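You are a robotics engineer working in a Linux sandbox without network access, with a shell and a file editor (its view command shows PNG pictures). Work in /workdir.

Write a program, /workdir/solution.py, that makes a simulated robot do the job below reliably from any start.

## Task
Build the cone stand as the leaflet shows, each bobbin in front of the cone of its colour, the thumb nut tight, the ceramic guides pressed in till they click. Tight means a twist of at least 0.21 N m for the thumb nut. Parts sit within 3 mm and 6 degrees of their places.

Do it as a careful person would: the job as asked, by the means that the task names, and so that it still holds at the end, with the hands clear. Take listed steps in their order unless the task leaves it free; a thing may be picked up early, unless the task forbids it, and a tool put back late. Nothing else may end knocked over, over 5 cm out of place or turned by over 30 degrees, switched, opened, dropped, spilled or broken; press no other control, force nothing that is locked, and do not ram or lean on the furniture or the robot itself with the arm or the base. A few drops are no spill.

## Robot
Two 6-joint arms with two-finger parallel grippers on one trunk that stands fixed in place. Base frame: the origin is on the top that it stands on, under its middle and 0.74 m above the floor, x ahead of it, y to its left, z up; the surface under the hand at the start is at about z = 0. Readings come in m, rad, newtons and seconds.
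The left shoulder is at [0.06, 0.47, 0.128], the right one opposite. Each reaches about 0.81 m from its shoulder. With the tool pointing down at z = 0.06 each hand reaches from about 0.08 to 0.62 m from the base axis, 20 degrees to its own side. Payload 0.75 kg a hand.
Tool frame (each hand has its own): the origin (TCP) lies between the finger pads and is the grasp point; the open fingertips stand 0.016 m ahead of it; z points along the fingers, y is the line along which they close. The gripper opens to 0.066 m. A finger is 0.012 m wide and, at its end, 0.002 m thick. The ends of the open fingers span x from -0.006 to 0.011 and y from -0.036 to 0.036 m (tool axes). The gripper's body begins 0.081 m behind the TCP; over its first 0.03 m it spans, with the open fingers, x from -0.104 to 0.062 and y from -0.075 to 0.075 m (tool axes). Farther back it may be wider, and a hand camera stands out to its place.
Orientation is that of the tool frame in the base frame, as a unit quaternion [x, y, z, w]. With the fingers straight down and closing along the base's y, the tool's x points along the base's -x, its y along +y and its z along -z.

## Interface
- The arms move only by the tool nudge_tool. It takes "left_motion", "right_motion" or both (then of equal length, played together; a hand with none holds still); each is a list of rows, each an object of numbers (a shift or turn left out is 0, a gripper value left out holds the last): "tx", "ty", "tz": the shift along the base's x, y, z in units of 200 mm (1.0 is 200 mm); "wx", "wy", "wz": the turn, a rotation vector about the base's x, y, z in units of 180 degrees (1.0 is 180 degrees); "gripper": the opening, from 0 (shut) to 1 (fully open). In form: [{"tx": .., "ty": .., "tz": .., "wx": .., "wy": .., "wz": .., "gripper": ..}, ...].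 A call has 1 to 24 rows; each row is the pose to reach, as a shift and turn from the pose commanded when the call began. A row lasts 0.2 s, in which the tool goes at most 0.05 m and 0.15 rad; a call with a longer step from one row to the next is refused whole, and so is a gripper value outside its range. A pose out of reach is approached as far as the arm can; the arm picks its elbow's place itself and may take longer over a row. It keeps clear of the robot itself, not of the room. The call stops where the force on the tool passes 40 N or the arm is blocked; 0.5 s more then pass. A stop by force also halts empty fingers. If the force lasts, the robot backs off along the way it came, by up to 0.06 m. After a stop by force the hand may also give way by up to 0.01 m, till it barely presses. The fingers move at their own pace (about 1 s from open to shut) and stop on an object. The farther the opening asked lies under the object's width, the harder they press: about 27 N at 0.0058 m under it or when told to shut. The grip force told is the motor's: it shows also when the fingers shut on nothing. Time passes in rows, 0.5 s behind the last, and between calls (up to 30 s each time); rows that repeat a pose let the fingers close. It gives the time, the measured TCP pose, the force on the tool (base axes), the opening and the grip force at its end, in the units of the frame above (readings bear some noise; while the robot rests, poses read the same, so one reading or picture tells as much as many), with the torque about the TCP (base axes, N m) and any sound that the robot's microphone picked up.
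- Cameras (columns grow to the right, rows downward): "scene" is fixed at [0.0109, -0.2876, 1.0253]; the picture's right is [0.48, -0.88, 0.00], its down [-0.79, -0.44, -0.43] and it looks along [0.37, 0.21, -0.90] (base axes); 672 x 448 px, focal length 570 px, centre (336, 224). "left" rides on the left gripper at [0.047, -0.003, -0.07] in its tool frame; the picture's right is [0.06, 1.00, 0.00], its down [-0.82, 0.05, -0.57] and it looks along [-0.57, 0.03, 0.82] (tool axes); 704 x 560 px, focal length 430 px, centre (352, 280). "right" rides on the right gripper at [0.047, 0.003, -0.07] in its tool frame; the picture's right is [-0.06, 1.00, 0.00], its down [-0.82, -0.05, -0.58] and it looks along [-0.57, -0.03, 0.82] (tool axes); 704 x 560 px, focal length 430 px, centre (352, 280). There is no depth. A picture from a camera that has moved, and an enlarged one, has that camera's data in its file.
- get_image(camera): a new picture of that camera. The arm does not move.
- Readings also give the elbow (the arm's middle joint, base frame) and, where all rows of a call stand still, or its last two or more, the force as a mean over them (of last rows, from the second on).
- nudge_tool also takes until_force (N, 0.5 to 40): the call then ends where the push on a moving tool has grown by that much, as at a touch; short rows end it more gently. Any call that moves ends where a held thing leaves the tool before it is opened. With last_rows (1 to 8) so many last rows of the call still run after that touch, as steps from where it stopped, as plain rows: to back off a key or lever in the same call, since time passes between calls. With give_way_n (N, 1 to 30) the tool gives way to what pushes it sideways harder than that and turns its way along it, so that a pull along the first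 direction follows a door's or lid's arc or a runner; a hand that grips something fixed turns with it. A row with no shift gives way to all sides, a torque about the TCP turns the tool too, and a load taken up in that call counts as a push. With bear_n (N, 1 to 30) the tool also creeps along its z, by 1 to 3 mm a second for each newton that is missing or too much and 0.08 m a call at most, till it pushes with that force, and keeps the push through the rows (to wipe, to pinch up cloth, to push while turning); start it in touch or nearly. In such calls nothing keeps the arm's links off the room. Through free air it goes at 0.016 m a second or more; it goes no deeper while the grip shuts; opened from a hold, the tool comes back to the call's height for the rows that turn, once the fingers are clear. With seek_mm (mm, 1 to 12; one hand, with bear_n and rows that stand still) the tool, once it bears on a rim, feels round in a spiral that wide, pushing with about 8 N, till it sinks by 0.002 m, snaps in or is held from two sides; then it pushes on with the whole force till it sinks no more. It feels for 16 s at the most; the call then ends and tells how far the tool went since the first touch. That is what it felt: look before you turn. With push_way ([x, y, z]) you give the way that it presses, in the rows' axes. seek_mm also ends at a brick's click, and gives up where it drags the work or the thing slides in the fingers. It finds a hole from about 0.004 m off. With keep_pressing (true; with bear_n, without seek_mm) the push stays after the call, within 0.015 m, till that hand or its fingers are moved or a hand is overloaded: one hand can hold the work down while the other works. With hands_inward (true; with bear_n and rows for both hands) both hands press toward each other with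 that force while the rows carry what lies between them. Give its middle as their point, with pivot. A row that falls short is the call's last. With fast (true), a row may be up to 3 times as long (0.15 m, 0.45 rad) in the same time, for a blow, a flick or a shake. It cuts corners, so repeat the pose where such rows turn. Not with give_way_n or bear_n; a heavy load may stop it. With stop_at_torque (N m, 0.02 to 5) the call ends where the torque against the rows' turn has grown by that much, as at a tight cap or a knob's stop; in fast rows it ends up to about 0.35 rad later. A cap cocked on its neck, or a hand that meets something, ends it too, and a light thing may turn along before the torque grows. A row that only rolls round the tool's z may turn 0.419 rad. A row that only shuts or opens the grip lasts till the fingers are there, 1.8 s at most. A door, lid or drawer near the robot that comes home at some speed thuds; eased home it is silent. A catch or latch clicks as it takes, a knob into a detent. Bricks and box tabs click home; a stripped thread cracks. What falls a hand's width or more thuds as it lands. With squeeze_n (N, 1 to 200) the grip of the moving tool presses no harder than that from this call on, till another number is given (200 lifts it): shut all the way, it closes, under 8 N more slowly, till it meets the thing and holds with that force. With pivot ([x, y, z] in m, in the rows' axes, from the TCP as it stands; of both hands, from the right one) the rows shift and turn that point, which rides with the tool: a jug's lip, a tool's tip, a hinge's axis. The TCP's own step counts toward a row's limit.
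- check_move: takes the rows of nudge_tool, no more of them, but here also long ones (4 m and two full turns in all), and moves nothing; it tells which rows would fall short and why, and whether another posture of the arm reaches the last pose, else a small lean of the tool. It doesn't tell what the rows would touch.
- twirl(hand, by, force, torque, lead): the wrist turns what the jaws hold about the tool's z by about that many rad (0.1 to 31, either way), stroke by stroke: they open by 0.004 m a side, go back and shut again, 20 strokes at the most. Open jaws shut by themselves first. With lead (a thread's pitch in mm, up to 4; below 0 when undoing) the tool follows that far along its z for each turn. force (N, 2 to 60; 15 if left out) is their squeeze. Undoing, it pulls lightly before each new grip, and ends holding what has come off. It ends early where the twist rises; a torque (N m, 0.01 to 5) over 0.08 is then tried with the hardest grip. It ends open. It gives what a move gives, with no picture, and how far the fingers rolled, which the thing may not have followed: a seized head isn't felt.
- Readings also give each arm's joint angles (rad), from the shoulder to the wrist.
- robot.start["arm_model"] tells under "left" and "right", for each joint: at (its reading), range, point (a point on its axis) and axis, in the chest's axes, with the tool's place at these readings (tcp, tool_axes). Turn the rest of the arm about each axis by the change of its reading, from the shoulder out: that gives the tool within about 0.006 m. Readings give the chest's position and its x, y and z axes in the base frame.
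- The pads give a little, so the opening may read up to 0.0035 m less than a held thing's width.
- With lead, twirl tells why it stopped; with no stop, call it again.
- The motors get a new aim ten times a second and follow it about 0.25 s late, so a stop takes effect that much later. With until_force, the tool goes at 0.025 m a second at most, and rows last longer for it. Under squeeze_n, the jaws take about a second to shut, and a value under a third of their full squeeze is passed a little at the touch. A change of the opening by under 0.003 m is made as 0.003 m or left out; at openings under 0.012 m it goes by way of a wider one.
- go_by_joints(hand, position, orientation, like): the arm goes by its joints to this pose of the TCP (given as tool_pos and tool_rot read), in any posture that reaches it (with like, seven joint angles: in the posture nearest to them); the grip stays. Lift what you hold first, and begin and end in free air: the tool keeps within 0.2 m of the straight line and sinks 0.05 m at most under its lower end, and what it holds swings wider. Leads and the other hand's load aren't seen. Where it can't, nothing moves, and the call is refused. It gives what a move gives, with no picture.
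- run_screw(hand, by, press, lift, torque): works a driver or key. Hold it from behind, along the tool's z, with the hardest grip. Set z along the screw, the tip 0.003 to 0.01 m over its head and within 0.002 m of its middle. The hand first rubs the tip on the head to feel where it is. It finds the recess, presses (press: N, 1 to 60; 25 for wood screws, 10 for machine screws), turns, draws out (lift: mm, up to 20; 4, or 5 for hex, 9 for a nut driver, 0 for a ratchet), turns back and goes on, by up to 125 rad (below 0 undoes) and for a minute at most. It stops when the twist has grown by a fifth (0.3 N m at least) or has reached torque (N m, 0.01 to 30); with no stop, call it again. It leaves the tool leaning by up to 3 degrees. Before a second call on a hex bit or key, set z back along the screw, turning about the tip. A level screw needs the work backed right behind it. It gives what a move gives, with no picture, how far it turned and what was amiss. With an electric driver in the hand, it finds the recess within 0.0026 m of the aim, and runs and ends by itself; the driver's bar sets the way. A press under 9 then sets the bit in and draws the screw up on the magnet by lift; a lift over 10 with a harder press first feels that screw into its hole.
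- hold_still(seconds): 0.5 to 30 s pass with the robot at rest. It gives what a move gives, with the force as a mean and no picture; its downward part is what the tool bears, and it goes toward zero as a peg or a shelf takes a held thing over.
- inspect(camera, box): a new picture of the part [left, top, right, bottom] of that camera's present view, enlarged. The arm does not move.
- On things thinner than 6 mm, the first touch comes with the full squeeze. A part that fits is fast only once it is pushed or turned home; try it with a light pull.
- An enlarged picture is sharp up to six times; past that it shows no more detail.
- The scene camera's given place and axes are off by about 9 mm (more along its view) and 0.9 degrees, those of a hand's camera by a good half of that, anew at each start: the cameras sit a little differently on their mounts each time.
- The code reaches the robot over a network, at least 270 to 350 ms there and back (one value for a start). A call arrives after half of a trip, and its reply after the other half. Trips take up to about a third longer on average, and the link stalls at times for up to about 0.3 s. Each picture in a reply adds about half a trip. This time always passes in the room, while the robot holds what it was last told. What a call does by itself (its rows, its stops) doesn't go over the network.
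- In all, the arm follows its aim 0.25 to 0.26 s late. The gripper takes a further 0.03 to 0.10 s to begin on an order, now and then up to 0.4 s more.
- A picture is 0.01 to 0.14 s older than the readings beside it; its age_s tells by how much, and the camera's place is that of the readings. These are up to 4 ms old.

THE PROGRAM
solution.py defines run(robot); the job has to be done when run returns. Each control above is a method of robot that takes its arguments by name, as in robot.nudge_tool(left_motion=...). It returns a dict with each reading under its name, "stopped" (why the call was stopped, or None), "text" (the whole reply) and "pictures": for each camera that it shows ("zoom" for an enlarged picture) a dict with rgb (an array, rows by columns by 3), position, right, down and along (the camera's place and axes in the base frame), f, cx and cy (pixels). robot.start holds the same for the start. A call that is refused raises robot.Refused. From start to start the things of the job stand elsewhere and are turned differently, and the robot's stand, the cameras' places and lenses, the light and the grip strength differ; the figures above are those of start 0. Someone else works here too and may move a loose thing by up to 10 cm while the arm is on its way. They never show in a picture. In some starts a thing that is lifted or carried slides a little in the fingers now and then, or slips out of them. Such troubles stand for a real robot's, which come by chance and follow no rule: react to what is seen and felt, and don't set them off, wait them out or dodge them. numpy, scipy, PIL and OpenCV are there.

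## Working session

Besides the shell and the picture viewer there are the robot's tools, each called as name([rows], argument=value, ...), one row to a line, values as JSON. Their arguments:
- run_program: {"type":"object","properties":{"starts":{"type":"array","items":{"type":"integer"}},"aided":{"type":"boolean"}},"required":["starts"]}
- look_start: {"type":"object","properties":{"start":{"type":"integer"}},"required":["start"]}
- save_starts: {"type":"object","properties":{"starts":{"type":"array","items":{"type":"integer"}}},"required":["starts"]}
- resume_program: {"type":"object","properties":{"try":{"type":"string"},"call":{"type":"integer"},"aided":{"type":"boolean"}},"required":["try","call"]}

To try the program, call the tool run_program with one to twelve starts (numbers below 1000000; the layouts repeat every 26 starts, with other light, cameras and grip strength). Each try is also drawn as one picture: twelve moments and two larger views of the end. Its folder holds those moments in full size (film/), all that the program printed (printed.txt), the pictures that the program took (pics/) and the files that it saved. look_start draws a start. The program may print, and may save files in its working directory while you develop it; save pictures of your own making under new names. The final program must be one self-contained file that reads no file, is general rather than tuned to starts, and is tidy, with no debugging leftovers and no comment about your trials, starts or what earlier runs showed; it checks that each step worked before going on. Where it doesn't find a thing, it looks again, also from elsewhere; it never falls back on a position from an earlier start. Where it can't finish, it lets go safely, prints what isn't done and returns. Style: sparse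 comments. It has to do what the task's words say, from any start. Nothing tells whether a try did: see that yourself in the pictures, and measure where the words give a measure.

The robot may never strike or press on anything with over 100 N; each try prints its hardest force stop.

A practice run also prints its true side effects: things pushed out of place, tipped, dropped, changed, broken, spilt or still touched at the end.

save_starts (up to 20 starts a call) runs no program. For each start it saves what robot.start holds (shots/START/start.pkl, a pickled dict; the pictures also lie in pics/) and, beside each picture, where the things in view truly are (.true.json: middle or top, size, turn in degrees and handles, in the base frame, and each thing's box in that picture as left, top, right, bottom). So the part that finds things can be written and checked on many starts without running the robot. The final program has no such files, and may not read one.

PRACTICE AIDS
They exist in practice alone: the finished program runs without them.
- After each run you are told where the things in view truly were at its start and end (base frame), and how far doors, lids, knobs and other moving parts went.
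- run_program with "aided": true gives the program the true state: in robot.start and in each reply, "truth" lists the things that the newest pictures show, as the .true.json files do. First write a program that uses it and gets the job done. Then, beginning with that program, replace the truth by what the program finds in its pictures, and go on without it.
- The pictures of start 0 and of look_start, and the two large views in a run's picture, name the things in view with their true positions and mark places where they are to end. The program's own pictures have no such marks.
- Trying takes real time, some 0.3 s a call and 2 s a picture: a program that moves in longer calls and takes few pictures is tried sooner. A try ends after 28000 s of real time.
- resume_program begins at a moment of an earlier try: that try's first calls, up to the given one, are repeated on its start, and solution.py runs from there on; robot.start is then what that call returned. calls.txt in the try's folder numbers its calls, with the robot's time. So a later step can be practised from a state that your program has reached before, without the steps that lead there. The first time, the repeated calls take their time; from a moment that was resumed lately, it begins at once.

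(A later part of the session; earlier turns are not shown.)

```bash
cd /workdir; cat src/f_eyes.py src/g_hands.py src/h_find.py
```

```text
# ---------------------------------------------------------------- looking

class Eyes:
    """Keeps the belief in step with what the hand cameras show."""

    def __init__(self, robot):
        self.robot, self.belief = robot, Belief()
        self.left, self.right = self.arms = [Arm(robot, self.belief, name) for name in ('left', 'right')]
        self.things = []
        self.wood = {arm.camera: WOOD for arm in self.arms}
        self.base = self.add('base')
        self.trays = {arm: self.add(arm.name + ' tray') for arm in self.arms}

    def add(self, kind):
        self.things.append(Thing(self.belief, kind))
        return self.things[-1]

    def known(self):
        return [t for t in self.things if t.known]

    def picture(self, arm, box=None):
        if box is None:
            return self.robot.get_image(camera=arm.name)['pictures'][arm.name]
        return self.robot.inspect(camera=arm.name, box=[int(v) for v in box])['pictures']['zoom']

    def look(self, arm, box=None):
        return arm.hide_fingers(arm.view(self.picture(arm, box)))

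    def zoom(self, view, point, size):
        """An enlarged picture of what lies round a point of this view."""
        arm = next(arm for arm in self.arms if arm.camera is view.camera)
        view.T = view.camera.T
        half = np.clip(size * view.f / norm(point - view.T[:3, 3]) / view.h, 0.09, 0.5) * np.array([view.w, view.h])
        middle = np.clip(view.project(point), half, (view.w, view.h) - half)
        return self.look(arm, np.r_[middle - half, middle + half])

    def compare(self, view, things, absent=()):
        """A fit of these things to the view; other known things only hide them."""
        L, G = self.belief.factor(np.vstack([f.motion(f.T[:3, 3]) for f in [view.camera, *things]]))
        bodies = [Body(t.shape, t.T, L[6 * i + 6:6 * i + 12]) for i, t in enumerate(things)]
        bodies += [Body(t.shape, t.T, traced=False) for t in self.known() if t not in things and t not in absent]
        view.T = view.camera.T
        fit = Fit(view, bodies, L[:6])
        fit.gain = G
        return fit

    def accept(self, fit):
        self.belief.update(fit.gain, fit.z, fit.cov)
        fit.view.T = fit.view.camera.T

    def find_fingers(self, arm, picture):
        fit = self.compare(arm.view(picture), [arm.fingers]).solve(14, 0.85)
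        if fit.score > 0.75:
            self.accept(fit)
        return fit.score > 0.75

    def colour_of(self, fit, thing, body):
        """The likeliest of the thing's colours and how well it is met."""
        tones = surface_tones(fit.view, fit.bodies, body) - self.wood[fit.view.camera]
        if len(tones) < 5:
            return thing.colour, 0.5
        met = {name: float(np.quantile(likeness(tones, np.array(wanted)), 0.7)) for name, wanted in COLOURS[thing.kind].items()}
        name = max(met, key=met.get)
        return name, met[name]

    def in_view(self, view, thing):
        P = apply(thing.T, thing.shape.skin[::3])
        return (view.clear(view.project(P)) & ((P - view.T[:3, 3]) @ view.T[:3, 2] > 0.02)).mean()

    def track(self, view, things=None):
        """Fits known things to the view. Returns those that it shows and those that are not where they were."""
        view.T = view.camera.T
        things = [t for t in (self.known() if things is None else things) if self.in_view(view, t) > 0.02]
        missing = []
        while things:
            fit = self.compare(view, things, missing).solve(2, 0.6)
            poor = [t for t, b in zip(things, fit.bodies) if b.seen > 8 and not self.convincing(fit, t, b, 0.4)]
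            if not poor:
                self.accept(fit)
                self.note_wood(fit, things)
                return [t for t, b in zip(things, fit.bodies) if b.seen > 8], missing
            missing += poor
            things = [t for t in things if t not in poor]
        view.T = view.camera.T
        return [], missing

    def recheck(self, view, thing, slack):
        """Lets a thing move within the slack where it then fits the view clearly better."""
        near = self.compare(view, [thing]).solve()
        before = self.belief.P.copy()
        thing.loosen(slack)
        far = self.compare(view, [thing]).solve(1 if near.score > 0.75 else 5, 0.7)
        if far.score > max(near.score + 0.07, 0.5):
            self.accept(far)
        else:
            self.belief.P = before

    def convincing(self, fit, thing, body, least):
        colour, met = self.colour_of(fit, thing, body)
        thing.support = body.support + 0.3 * min(met - 0.5, 0)
        if thing.support > least + 0.1 and thing.colour is None:
            thing.colour = colour
        return thing.support > least and thing.colour in (None, colour)

    def note_wood(self, fit, things):
        for thing, body in zip(things, fit.bodies):
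            if thing in self.trays.values():
                tones = surface_tones(fit.view, fit.bodies, body, 14)
                if len(tones) > 30:
                    self.wood[fit.view.camera] = np.median(tones, 0)

    def level_at(self, x, y):
        for thing, top in [(self.base, PLATE_TOP)] + [(tray, TRAY_TOP) for tray in self.trays.values()]:
            if thing.known and (np.abs(apply(inv(thing.T), (x, y, 0))[:2]) < thing.shape.high[:2]).all():
                return thing.T[2, 3] + top * MM
        return 0.0

    def guesses(self, view, thing, centre, radius):
        """Likely resting poses of the thing round a centre, with their scores."""
        shape = thing.shape
        pixel = norm(view.T[:3, 3] - np.r_[centre[:2], 0]) / view.f
        width = 8 if thing.large else 1.6 + 0.03 * shape.radius / pixel
        tile = 0.12 if thing.large else min(0.04, 30 * width * pixel)
        tones = tone(np.exp(view.smooth) - 40) - self.wood[view.camera]
        painted = np.max([likeness(tones, np.array(wanted)) for name, wanted in COLOURS[thing.kind].items()
                          if thing.colour in (None, name)], 0)
        line, poses = spaced(-radius, radius, tile), []
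        turn = np.clip(1.5 * width * pixel / shape.radius, 6 * DEG, 20 * DEG)
        for x, y in [centre[:2] + (a, b) for a in line for b in line if np.hypot(a, b) < radius + tile / 2]:
            for tilt in TILTS.get(thing.kind, (0,)):
                span = HEADINGS.get(thing.kind, 180 if tilt else 0) * DEG
                level = 0.0 if thing.large else self.level_at(x, y)
                poses += [resting(shape, heading, tilt * DEG, x, y, level) for heading in spaced(-span, span, turn)]
        found = []
        for score, T in scan(view, shape, poses, tile, width, painted):
            if len(found) == 4 or score < max([0.6] + [0.75 * s for s, _ in found]):
                break
            middle = apply(T, shape.centre)
            same = any(norm(middle - apply(F, shape.centre)) < 0.3 * shape.radius and norm(gap(T, F)[3:]) < 0.6 for _, F in found)
            if not same and (thing.large or self.room_for(thing, T) > -3 * MM):
                found.append((score, T))
        if thing is self.base:
            found += [(score, T @ flat_pose(0, 0, 0, np.pi)) for score, T in found]
        return found

    def room_for(self, thing, T):
        P = apply(T, thing.shape.centre + 0.8 * (thing.shape.skin - thing.shape.centre))
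        return min([t.shape.distance(apply(inv(t.T), P)).min() for t in self.known() if t is not thing and not t.large], default=1.0)

    def suppose(self, view, thing, T, cov):
        """Puts a thing where a picture suggests it, so that it shares the camera's error in the plane."""
        thing.put(T, cov)
        thing.tie(view.camera.motion(T[:3, 3]) * np.array([1, 1, 0, 0, 0, 1])[:, None])

    def trials(self, view, thing, centre, radius):
        """Fits the thing at each likely pose. Returns merit, start, doubt and fit, the best first."""
        view.T = view.camera.T
        others = [t for t in self.known() if t.large and self.in_view(view, t) > 0.1]
        tried = []
        for score, T in self.guesses(view, thing, np.asarray(centre), radius):
            middle = T[:3, :3] @ thing.shape.centre
            if thing.large:
                priors = [doubt((15, 15, 0), (0, 0, 5), middle)]
            else:
                spin = 8 if thing.kind in HEADINGS or abs(T[2, 2]) < 0.9 else 0
                priors = [doubt((4, 4, 1.5), (0.5, 0.5, spin), middle), doubt(4, (12, 12, spin), middle)]
            for n, prior in enumerate(priors):
                self.suppose(view, thing, T, prior)
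                fit = self.compare(view, [thing] + others).solve(2 if thing.large else 1, 0.7)
                self.convincing(fit, thing, fit.bodies[0], 1.0)
                merit = thing.support - 0.1 * n - 1.5 / (fit.bodies[0].seen + 1)
                tried.append((merit + 0.3 * score, (merit, T, prior, fit)))
        thing.known = False
        view.T = view.camera.T
        return [trial for _, trial in sorted(tried, key=lambda t: -t[0])]

    def closer(self, view, thing, trials):
        """Tries again, in enlarged pictures, the few places that look promising."""
        places = []
        for merit, _, _, fit in trials:
            middle = apply(fit.bodies[0].T, thing.shape.centre)
            if merit > 0.3 and len(places) < 3 and all(norm(middle - p) > thing.shape.radius for p in places):
                places.append(middle)
                yield from self.trials(self.zoom(view, middle, 1.2 * thing.shape.radius + 0.012), thing, middle, 0.012)[:1]

    def hunt(self, view, thing, centre, radius):
        """Looks for a thing round a centre. Where it isn't found, the belief stays as it was."""
        before = thing.known, thing.parent, thing.local, self.belief.P.copy()
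        thing.known = False
        trials = self.trials(view, thing, centre, radius)
        for merit, T, prior, fit in trials[:1] if thing.large else self.closer(view, thing, trials):
            if merit > (0.5 if thing.large else 0.55):
                self.suppose(fit.view, thing, T, prior)
                self.accept(fit)
                thing.colour = self.colour_of(fit, thing, fit.bodies[0])[0]
                thing.sought = False
                return True
        thing.known, thing.parent, thing.local, self.belief.P = before
        return False
# ---------------------------------------------------------------- moving about

def raised(T, height):
    return pose(EZ * height) @ T


class Hands(Eyes):
    """Finds free ways for the hands and what they hold."""

    def __init__(self, robot):
        super().__init__(robot)
        self.pole = unit(np.array(robot.start['pictures']['scene']['position']) - 0.08 * EZ)
        self.back = 0.5

    def room(self, P, margin=0.0, ignore=(), most=0.03):
        """How far points are from the table, the camera's pole, the leaflet and the known things."""
        margin = margin + np.zeros(len(P))
        up = P - 0.08 * EZ
        pole = np.linalg.norm(up - np.maximum(up @ self.pole, 0)[:, None] * self.pole, axis=1) - 0.03
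        foot = np.hypot(np.hypot(P[:, 0], P[:, 1]), np.maximum(P[:, 2] - 0.08, 0)) - 0.05
        leaflet = (self.back - P[:, 0]) * np.cos(27 * DEG) + P[:, 2] * np.sin(27 * DEG)
        least = min(most, (np.min([pole, foot, leaflet] + ([] if 'table' in ignore else [P[:, 2]]), 0) - margin).min())
        for thing in self.known():
            if thing not in ignore:
                T, shape = thing.T, thing.shape
                local = (P - T[:3, 3]) @ T[:3, :3]
                near = np.maximum(shape.low - local, local - shape.high).max(1) - margin < least
                if near.any():
                    least = min(least, (shape.distance(local[near]) - margin[near]).min())
        return least

    def hand_room(self, arm, T, opening, ignore=(), q=None):
        P, margin = hand_points(opening)
        P = apply(T, P)
        if q is not None:
            joints = arm.chain(q)[1]
            P = np.vstack([P, np.linspace(joints[2], T[:3, 3] - 0.2 * T[:3, 2], 10)])
            margin = np.r_[margin, np.full(10, 0.045)]
        return self.room(P, margin, (*ignore, arm.load))

    def way_room(self, arm, q, opening):
        T = arm.tool_at(q)
        room = self.hand_room(arm, T, opening, q=q)
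        if arm.load:
            room = min(room, self.room(apply(T @ arm.load.local, arm.load.shape.skin), ignore=[arm.load]))
        return room

    def lifted(self, arm, q, level):
        """A way straight up to a level, drawn in towards the shoulder where the arm is too short."""
        T = arm.tool_at(q)
        if level <= T[2, 3]:
            return [q]
        inwards = unit((arm.shoulder - T[:3, 3]) * (1, 1, 0))
        for pull in (0, 0.015, 0.03, 0.06, 0.1):
            path = arm.line(pose(inwards * pull + EZ * (level - T[2, 3])) @ T, q)
            if path:
                return [q] + path
        return None

    def route(self, arm, goal, opening, wanted=0.016):
        """Up, across and down again, as low as leaves room."""
        ends = [self.way_room(arm, q, opening) for q in (arm.q, goal)]
        best, lowest = (-1.0, None), min(arm.tool[2, 3], arm.tool_at(goal)[2, 3])
        for level in np.arange(lowest, 0.37, 0.025):
            up, down = self.lifted(arm, arm.q, level), self.lifted(arm, goal, level)
            if not up or not down:
                continue
            d = gap(arm.tool_at(down[-1]), arm.tool_at(up[-1]))
            n = int(max(1, np.ceil(norm(d[:3]) / 0.03), np.ceil(np.abs(down[-1] - up[-1]).max() / 0.11)))
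            across = list(np.linspace(up[-1], down[-1], n + 1)[1:])
            spare = 1.0
            for i, q in enumerate(across):
                allowed = [wanted] + [ends[0] + 0.004 * (i + 1)] * (len(up) == 1) + [ends[1] + 0.004 * (n - i - 1)] * (len(down) == 1)
                spare = min(spare, self.way_room(arm, q, opening) - min(allowed))
                if spare < best[0]:
                    break
            else:
                for leg, end in ((up, ends[0]), (down, ends[1])):
                    spare = min([spare] + [self.way_room(arm, q, opening) - min(end - MM, wanted / 2) for q in leg[1:]])
                if spare > best[0]:
                    best = spare, up[1:] + up[1:][-1:] + across + down[::-1][:-1] + down[:len(down) > 1]
                if spare > -0.1 * MM:
                    break
        if best[0] < -wanted / 2:
            raise NoWay(f'no free way for the {arm.name} hand')
        return best[1]

    def travel(self, arm, goal, opening=None):
        opening, q = None if arm.load else opening, arm.joints_for(goal)
        if q is None:
            raise NoWay(f'the {arm.name} arm cannot reach {np.round(goal[:3, 3], 3)}')
        stopped = arm.follow(self.route(arm, q, max(arm.opening, opening or 0)), opening)
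        if stopped:
            raise Trouble(f'the {arm.name} hand was stopped on its way: {stopped}')

    def viewpoints(self, arm, target, distance):
        """Free poses from which the camera has the target well before it, the handiest first."""
        poses = []
        for turn in np.array([0, -30, 30, -60, 60, -90, 90]) * DEG:
            for tilt in np.array([0, 15, 30]) * DEG:
                R = hand_axes(0.6 * arm.bearing(target) + turn, tilt)
                eye = target - R @ (-np.sin(20 * DEG), 0, np.cos(20 * DEG)) * distance
                T = pose(eye - R @ arm.camera.local[:3, 3], R)
                if 0.27 < arm.stretch(T) < 0.575:
                    poses.append((abs(turn) + 2 * tilt, T))
        for _, T in sorted(poses, key=lambda p: p[0]):
            q = arm.joints_for(T)
            if q is not None and self.way_room(arm, q, arm.FULL) > 0.02:
                yield T
# ---------------------------------------------------------------- finding things

class Finder(Hands):
    """Moves the cameras till things are found."""

    SURVEY_LEVEL = 0.26
    TABLE = [(x, y) for x in (0.16, 0.31, 0.46) for y in spaced(-0.56, 0.56, 0.16)]

    def park(self, arm):
        if not arm.parked:
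            place = arm.shoulder * (1, 0.9, 0) + (0.17, 0, self.SURVEY_LEVEL)
            self.travel(arm, pose(place, hand_axes(0.0)), arm.FULL)
            arm.parked = True

    def use(self, arm):
        """Gets the other arm out of the way."""
        self.park(self.left if arm is self.right else self.right)

    def view_of(self, arm, target, distance, nth=0):
        """Takes the camera to the nth handiest place before a target and refreshes all that it shows."""
        self.use(arm)
        for n, T in enumerate(self.viewpoints(arm, np.asarray(target, float), distance)):
            if nth <= n < nth + 4:
                try:
                    self.travel(arm, T, arm.FULL)
                except NoWay:
                    continue
                return self.refresh(arm)
        return None

    def refresh(self, arm):
        """Looks, and follows up loose things that have been moved."""
        view = self.look(arm)
        view.shown, missing = self.track(view)
        for thing in missing:
            near = thing.large or norm(thing.middle - view.T[:3, 3]) < 0.4
            if near and not (thing.fitted or thing.sought or thing is arm.load) and self.in_view(view, thing) > 0.6:
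                self.look_round(view, thing)
        return view

    def look_round(self, view, thing):
        """Hunts in this view round the place where the thing last was."""
        thing.sought = True
        for radius in (0.12,) if thing.large else (0.04, 0.13):
            if self.hunt(view, thing, thing.middle, radius):
                view.shown.append(thing)
                return True
        return False

    def search(self, thing, centre):
        """Looks over the table, outwards from a centre, and then once more from other sides."""
        thing.known = False
        places = [centre[:2]] + sorted(self.TABLE, key=lambda p: norm(p - np.array(centre[:2])))
        for nth in (0, 3):
            for x, y in places:
                arm = self.left if y > 0.1 else self.right if y < -0.1 else thing.arm
                view = self.view_of(arm, (x, y, 0), 0.37 if thing.large else 0.28, nth)
                if view and self.hunt(view, thing, (x, y), 0.17 if thing.large else 0.12):
                    view.shown.append(thing)
                    return view
        raise Lost(f'the {thing.kind} is nowhere to be seen')

    def locate(self, thing):
        """Gets a fresh view of a thing, wherever it now is."""
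        y = thing.middle[1]
        arm = self.left if y > 0.1 else self.right if y < -0.2 else thing.arm
        for nth in (0, 3):
            view = self.view_of(arm, thing.middle, 0.33 if thing.large else 0.22, nth)
            if view and (thing in view.shown or self.look_round(view, thing)):
                return view
        return self.search(thing, thing.middle)

    def calibrate(self):
        for arm in self.arms:
            arm.follow(self.lifted(arm, arm.q, self.SURVEY_LEVEL) or [arm.q], arm.FULL)
        for arm in self.arms:
            if not self.find_fingers(arm, self.picture(arm)):
                self.park(arm)
                if not self.find_fingers(arm, self.picture(arm)):
                    raise Lost(f'the {arm.name} camera does not show its fingers')

    def survey(self):
        self.calibrate()
        self.base.arm = self.right
        self.search(self.base, (0.35, -0.1))
        for arm, centre in ((self.right, (0.37, -0.37)), (self.left, (0.35, 0.2))):
            self.survey_tray(arm, centre)
            self.view_of(arm, (self.base.middle + 2 * self.trays[arm].middle) / 3 * (1, 1, 0), 0.3, 1)

    def survey_tray(self, arm, centre):
        tray = self.trays[arm]
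        tray.arm = arm
        self.search(tray, centre)
        parts = []
        for kind, x, y, z, turn in TRAYS[tray.kind]:
            part = self.add(kind)
            part.arm = arm
            part.put(tray.T @ flat_pose(x * MM, y * MM, z * MM, turn * DEG),
                     doubt((1.5, 1.5, 0.5), (0.3, 0.3, 2 * (kind in HEADINGS))), tray)
            parts.append(part)
        self.mark_leaflet()
        view = self.view_of(arm, tray.at(20), 0.35)
        shown = view.shown if view else []
        for part in parts:
            if part not in shown:
                shown += self.locate(part).shown
        self.mark_leaflet()

    def mark_leaflet(self):
        """The leaflet stands behind all else."""
        self.back = max(apply(t.T, t.shape.skin)[:, 0].max() for t in self.known()) + 0.01
```

```bash
cd /workdir; cat src/i_plan.py src/j_handle.py
```

```text
# ---------------------------------------------------------------- choosing holds

def heading_of(tool):
    return float(np.arctan2(-tool[0, 1], tool[1, 1]))


def hold_on(part, R):
    """The tool's pose in the part's axes. The nut is held on the wrist's axis."""
    return pose(EZ * HOLDS[part.kind][0] * MM - R @ (TIP * (part.kind != 'nut', 1, 1)), R)


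class Seat:
    """Where a part goes on its parent. It meets the parent `entry` above that and is let go `drop` above; in mm."""

    def __init__(self, parent, x, y, z, entry, drop=0.0):
        self.parent, self.local = parent, pose(np.array([x, y, z]) * MM)
        self.entry, self.drop = entry * MM, drop * MM

    def at(self, height=0.0):
        return self.parent.T @ self.local @ pose(EZ * height)

    def offset(self, part):
        return apply(inv(self.at()), part.T[:3, 3])


class Spot:
    """A free place to lay a part down."""

    def __init__(self, T, drop=0.0):
        self.T, self.entry, self.drop = T, drop + 0.02, drop

    def at(self, height=0.0):
        return raised(self.T, height)


class Planner(Finder):
    """Chooses how to hold things."""

    def rough_cost(self, arm, tool, rise):
        stretch = max(arm.stretch(tool), arm.stretch(raised(tool, rise)))
        if stretch > 0.588 or tool[2, 2] > -0.45 or abs(tool[2, 1]) > 0.55:
            return np.inf
        away = abs(wrap(heading_of(tool) - arm.bearing(tool[:3, 3])))
        return 0.5 * np.arccos(min(-tool[2, 2], 1)) + abs(tool[2, 1]) + 0.4 * away + 25 * max(stretch - 0.55, 0)

    def tight_cost(self, arm, thing, tool, rise, opening):
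        """How cramped a grasp is; infinite where the hand can't get there and straight up from there."""
        q = arm.joints_for(tool)
        if q is None or arm.joints_for(raised(tool, rise), q) is None:
            return np.inf
        body = self.room(apply(tool, BODY_POINTS), ignore=[thing])
        if body < 4 * MM or any(self.hand_room(arm, raised(tool, h), opening, [thing], q) < -0.5 * MM
                                for h in spaced(0, rise, 0.025)):
            return np.inf
        tips = self.room(apply(tool, hand_points(opening)[0][len(BODY_POINTS):]), ignore=[thing])
        return (0.3 * max(2 - tips / MM, 0) + 0.06 * max(25 - body / MM, 0)
                + 3 * max(0.8 - q[4], 0) + 3 * max(q[4] - 2.0, 0) + 2 * max(abs(q[5]) - 2.6, 0))

    def cheapest(self, arm, thing, T, holds, rise, opening, bound=np.inf):
        """The cost and the best of these holds on a thing at T, if it beats the bound."""
        best = None
        for rough, hold in sorted(((self.rough_cost(arm, T @ h, rise), h) for h in holds), key=lambda c: c[0]):
            if rough >= bound:
                break
            cost = rough + self.tight_cost(arm, thing, T @ hold, rise, min(opening, arm.FULL))
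            if cost < bound:
                bound, best = cost, hold
        return (np.inf if best is None else bound), best

    def holds_round(self, part, T, hold):
        """The holds that are the same as this one, as the part looks the same when turned."""
        period = HOLDS[part.kind][2]
        level = 0 if period else np.arctan2(T[2, 1], T[2, 0]) - np.arctan2(hold[1, 1], hold[0, 1]) + np.pi / 2
        return [flat_pose(0, 0, 0, level + a) @ hold for a in np.arange(0, 360, period or 15) * DEG]

    def way_in(self, arm, part, hold, seat, bound=np.inf):
        T = seat.at(seat.drop)
        return self.cheapest(arm, part, T, self.holds_round(part, T, hold), seat.entry - seat.drop + 0.02,
                             (HOLDS[part.kind][1] + 6) * MM, bound)

    def plan(self, arm, part, T, seat):
        """A hold that serves both for taking the part at T and for seating it, or None."""
        leans = [angle_between(pose_[:3, 2], EZ) for pose_ in (T, seat.at())]
        tilts = np.arange(-172.5, 181, 7.5) * DEG
        shyness = 0
        if isinstance(seat, Seat) and part.kind == 'nut':
            tilts, shyness = tilts[np.abs(tilts) < 10 * DEG], 8

        def least(tilt):
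            return 0.5 * sum(abs(abs(tilt) - lean) for lean in leans) + shyness * abs(tilt)

        for spare in (12, 7):
            bound, best = np.inf, None
            for tilt in sorted(tilts, key=least):
                if least(tilt) >= bound or max(abs(abs(tilt) - lean) for lean in leans) > 63 * DEG:
                    continue
                hold = hold_on(part, hand_axes(0.0, tilt))
                put = self.way_in(arm, part, hold, seat, bound)[0] + shyness * abs(tilt)
                if put < bound:
                    take, hold = self.cheapest(arm, part, T, self.holds_round(part, T, hold), self.rise(part, T),
                                               (HOLDS[part.kind][1] + spare) * MM, bound - put)
                    if hold is not None:
                        bound, best = put + take, (hold, spare * MM)
            if best:
                return best
        return None

    def rise(self, part, T):
        """How far the part has to be lifted to come free."""
        P = apply(T, part.shape.skin)
        return next((h for h in spaced(0.045, 0.125, 0.01) if self.room(P + EZ * h, ignore=[part]) > 0.008), 0.045)

    def spots(self, arm, part, tilts, drop=0.0):
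        """Free places on the trays or the table where the part could rest, the handiest first."""
        places = [(x, y) for x in spaced(0.15, 0.42, 0.03) for y in spaced(-0.45, 0.35, 0.04)]
        places.sort(key=lambda p: abs(norm(p - arm.shoulder[:2]) - 0.38) + 0.15 * abs(p[1]))
        count = 0
        for x, y in places:
            level = self.level_at(x, y)
            size = np.linalg.norm(part.shape.high - part.shape.low) / 2 + 0.012
            disc = [(x + r * np.cos(a), y + r * np.sin(a)) for r in spaced(0, size, 0.01) for a in spaced(0, 6, 0.4)]
            if (self.room(np.c_[disc, np.full(len(disc), level + 3 * MM)], ignore=[part]) > 2.5 * MM
                    and all(abs(self.level_at(*p) - level) < MM for p in disc[-16:])):
                for tilt in tilts:
                    for turn in (0, np.pi) if tilt % 180 else (0,):
                        yield Spot(resting(part.shape, arm.bearing((x, y)) + turn, tilt * DEG, x, y, level), drop)
                count += 1
                if count == 5:
                    return

    def choose(self, part, seat):
        """The arm, hold and goal for the part's next trip: straight to its seat, or to a place from which it can get there."""
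        arms = sorted(self.arms, key=lambda arm: arm is not part.arm)
        for arm in arms[:1 if part.kind == 'nut' else 2]:
            plan = self.plan(arm, part, part.T, seat)
            if plan:
                return arm, plan, seat
        tilts = [t for t in TILTS.get(part.kind, (0,)) if t < 180]
        if part.kind in ('spindle', 'mast', 'guide'):
            tilts = [90]
        elif part.axis[2] < -0.7 and part.kind in ('dish', 'nut'):
            tilts = [90]
        for spot in self.spots(part.arm, part, tilts):
            if norm(spot.T[:3, 3] - part.T[:3, 3]) > 0.02 and self.plan(part.arm, part, spot.T, seat):
                for arm in arms:
                    plan = self.plan(arm, part, part.T, spot)
                    if plan:
                        return arm, plan, spot
        raise NoWay(f'no hand can get at the {part.kind}')
# ---------------------------------------------------------------- handling things

class Handler(Planner):
    """Picks things up and sets them into their seats."""

    def glance(self, arm, thing, slack=None):
        """A close look, in which the thing has to show."""
        view = self.look(arm)
        if slack is not None:
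            self.recheck(view, thing, slack)
        shown, missing = self.track(view)
        if thing not in shown:
            raise Trouble(f'the {thing.kind} does not show where it should be')
        if self.base in missing and self.in_view(view, self.base) > 0.3 and not self.look_round_again(view):
            raise Trouble('the base does not show where it should be')

    def look_round_again(self, view):
        self.recheck(view, self.base, doubt((6, 6, 0), (0, 0, 3)))
        return self.base in self.track(view)[0]

    def see_load(self, arm):
        """The load may have slid or turned between the fingers."""
        part = arm.load
        pivot = TIP - part.local[:3, 3]
        part.loosen(doubt((0.3, 0.05, 0.3), (0.1, 0.5, 0.1), pivot))
        self.glance(arm, part, doubt((4, 0.3, 4), (3, 12, 3), pivot))

    def jostle(self, thing):
        """What has been touched may have shifted within its play."""
        if thing.large:
            thing.loosen(doubt((0.2, 0.2, 0) if thing is self.base else (1, 1, 0), (0, 0, 0.2)))
        else:
            for other in self.known():
                if other is thing or other.parent is thing:
                    other.loosen(doubt(0.2, (0.4, 0.4, 1.2)))
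            if thing.parent is not None:
                self.jostle(thing.parent)

    def lift(self, arm, height, opening=None):
        for share in (1, 0.6, 0.3):
            path = self.lifted(arm, arm.q, arm.tool[2, 3] + share * height)
            if path:
                return arm.follow(path, opening)
        return None

    def pick(self, arm, part, hold, spare):
        axes, rise = (part.T @ hold)[:3, :3], self.rise(part, part.T)
        slack = doubt((4, 4, 1), 3, part.T[:3, :3] @ part.shape.centre)

        def tool():
            return pose(apply(part.T, apply(hold, TIP)) - axes @ TIP, axes)

        above = max(apply(part.T, part.shape.skin)[:, 2].max() - apply(tool(), TIP)[2], 0) + 0.012
        self.use(arm)
        self.travel(arm, raised(tool(), above + 0.015), min(HOLDS[part.kind][1] * MM + spare + 2 * MM, arm.FULL))
        self.glance(arm, part, slack)
        arm.settle(raised(tool(), above), 1.5 * MM)
        self.glance(arm, part, slack)
        arm.go(tool(), 0.012)
        if norm(gap(tool(), arm.tool)[:3]) > 5 * MM:
            raise Trouble(f'the fingers do not get round the {part.kind}')
        arm.settle(tool())
        self.take_up(arm, part)
        self.lift(arm, rise)
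        self.jostle(self.trays[arm])

    def take_up(self, arm, part):
        arm.grip(0, squeeze_n=SQUEEZE.get(part.kind, 200))
        if not arm.holds(part):
            raise Trouble(f'the fingers closed to {arm.opening / MM:.0f} mm on the {part.kind}')
        local = inv(arm.tool) @ part.T
        grip = apply(local, EZ * HOLDS[part.kind][0] * MM)
        local[1, 3] -= grip[1]
        part.reset(arm.hand, local, doubt((1, 0.3, 1), (1.5, 2, 1.5), grip * (1, 0, 1) - local[:3, 3]))
        if part.kind in SQUEEZE:
            part.shape = Squashed(part.shape, local[1, :3], arm.opening / HOLDS[part.kind][1] / MM)
        arm.load = part

    def aim(self, arm, seat, height, axes):
        """The tool pose, near these axes, that has the load in line with its seat and so far above it."""
        part, target = arm.load, seat.at(height)
        R = axes @ part.local[:3, :3]
        R = turn_onto(R[:, 2], target[:3, 2]) @ R
        period = HOLDS[part.kind][2]
        if period:
            R = rot(target[:3, 2] * wrap(rotvec(target[:3, :3] @ R.T) @ target[:3, 2], period * DEG)) @ R
        return pose(target[:3, 3], R) @ inv(part.local)

    def bring(self, arm, seat):
        """Carries the load to just above a seat. Returns the hand's axes there."""
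        part, axes = arm.load, None
        for _ in range(3):
            hold = inv(part.local)
            end = self.way_in(arm, part, hold, seat)[1]
            if end is None:
                raise NoWay(f'the {part.kind} cannot be set down as it is held')
            axes = (seat.at() @ end)[:3, :3]
            self.travel(arm, self.aim(arm, seat, seat.entry + 0.02, axes))
            self.see_load(arm)
            change = gap(inv(part.local), hold)
            if norm(change[:3]) < 4 * MM and norm(change[3:]) < 6 * DEG:
                break
        return axes

    def line_up(self, arm, seat, axes):
        for height in (6, 4, 6, 4):
            arm.go(self.aim(arm, seat, seat.entry + height * MM, axes), 0.008)
            if norm(seat.offset(arm.load)[:2]) < 0.8 * MM:
                break

    def mate(self, arm, seat):
        """Feels the load into its seat: line up, dip in, and where it lands on a rim, look again."""
        part, axes = arm.load, self.bring(arm, seat)
        arm.go(self.aim(arm, seat, seat.entry + 0.01, axes), 0.008)
        depth = max(seat.entry - 0.007, min(seat.drop, seat.entry - 0.006))
        for _ in range(8):
            self.see_load(arm)
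            self.line_up(arm, seat, axes)
            arm.go(self.aim(arm, seat, depth, axes), 0.004, learn=False)
            if seat.offset(part)[2] < seat.entry - 3 * MM:
                self.see_load(arm)
                if seat.offset(part)[2] < seat.entry - 2.5 * MM and self.slide_home(arm, seat, axes):
                    return
            self.jostle(seat.parent)
            arm.go(self.aim(arm, seat, seat.entry + 0.008, axes), 0.008, learn=False)
        raise Trouble(f'the {part.kind} does not go in')

    def slide_home(self, arm, seat, axes):
        for extra in (0, 2, 5):
            if seat.offset(arm.load)[2] < seat.drop + 1.5 * MM:
                return True
            arm.go(self.aim(arm, seat, seat.drop - extra * MM, axes), 0.01, learn=False)
            self.see_load(arm)
        return seat.offset(arm.load)[2] < seat.drop + 2.5 * MM

    def let_go(self, arm, T, cov, parent=None):
        part, arm.load = arm.load, None
        arm.grip(min((HOLDS[part.kind][1] + 6) * MM, arm.FULL))
        part.put(T, cov, parent)
        part.shape = SHAPES[part.kind]
        self.lift(arm, max(apply(T, part.shape.skin)[:, 2].max() - apply(arm.tool, TIP)[2], 0) + 0.02)

    def lay_down(self, arm, spot):
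        part, axes = arm.load, self.bring(arm, spot)
        arm.go(self.aim(arm, spot, spot.drop + 6 * MM, axes), 0.01)
        arm.go(self.aim(arm, spot, spot.drop, axes), 0.004, learn=False)
        self.let_go(arm, raised(part.T, spot.T[2, 3] - part.T[2, 3]), doubt((2, 2, 1), 3))

    def put_aside(self, arm):
        """Lays the load down on any free place."""
        part = arm.load
        tilts = [90] if part.kind in ('spindle', 'mast', 'guide') else [t for t in TILTS.get(part.kind, (0,)) if t < 180]
        for drop in (0, 4 * MM, 10 * MM):
            for spot in self.spots(arm, part, tilts, drop):
                if self.way_in(arm, part, inv(part.local), spot)[1] is not None:
                    return self.lay_down(arm, spot)
        raise NoWay(f'there is no place to lay the {part.kind} down')

    def check_seated(self, arm, part, seat):
        self.jostle(seat.parent)
        self.glance(arm, part, doubt((1, 1, 8), 4))
        miss, lean = seat.offset(part), angle_between(part.axis, seat.at()[:3, 2])
        if norm(miss) > 2.6 * MM or lean > 5 * DEG:
            raise Trouble(f'the {part.kind} sits {norm(miss) / MM:.0f} mm and {lean / DEG:.0f} degrees off its place')

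    def recover(self, arm, part):
        """Brings the hand back to free air, holding the part only if it truly is in the fingers."""
        if arm.load:
            arm.grip(0)
            if not arm.holds(part):
                arm.load, part.shape = None, SHAPES[part.kind]
                x, y, _ = part.middle
                part.put(resting(part.shape, 0, 0, x, y, self.level_at(x, y)), doubt(20, 20))
                part.known = False
        if arm.load:
            self.lift(arm, self.rise(part, part.T))
        else:
            arm.grip(min(max(arm.opening + 6 * MM, (HOLDS[part.kind][1] + 8) * MM), arm.FULL))
            self.lift(arm, 0.05)

    def fetch(self, part, seat):
        """Gets the part into a hand that can seat it."""
        for _ in range(4):
            self.locate(part)
            arm, (hold, spare), goal = self.choose(part, seat)
            self.worker = arm
            self.pick(arm, part, hold, spare)
            if goal is seat:
                return arm
            self.lay_down(arm, goal)
        raise Trouble(f'the {part.kind} cannot be brought into reach')

    def fit_part(self, part, seat, finish):
        """Seats a part, taking it up again after any mishap."""
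        failures, self.worker = 0, part.arm
        for _ in range(8):
            try:
                if self.worker.load and failures % 2 == 0:
                    self.put_aside(self.worker)
                arm = self.worker if self.worker.load else self.fetch(part, seat)
                self.mate(arm, seat)
                finish(arm, part, seat)
                part.fitted = True
                return
            except Trouble as trouble:
                print(f'{trouble}; trying again')
                failures = failures + 1 if self.worker.load else 0
                try:
                    self.recover(self.worker, part)
                except Trouble:
                    self.recover(self.worker, part)
        raise Lost(f'the {part.kind} could not be fitted')

    def release(self, arm, part, seat):
        self.let_go(arm, seat.at() @ flat_pose(0, 0, 0, yaw_of(inv(seat.at()) @ part.T)), doubt((0.3, 0.3, 1.5), 1.0), seat.parent)
        self.check_seated(arm, part, seat)
```

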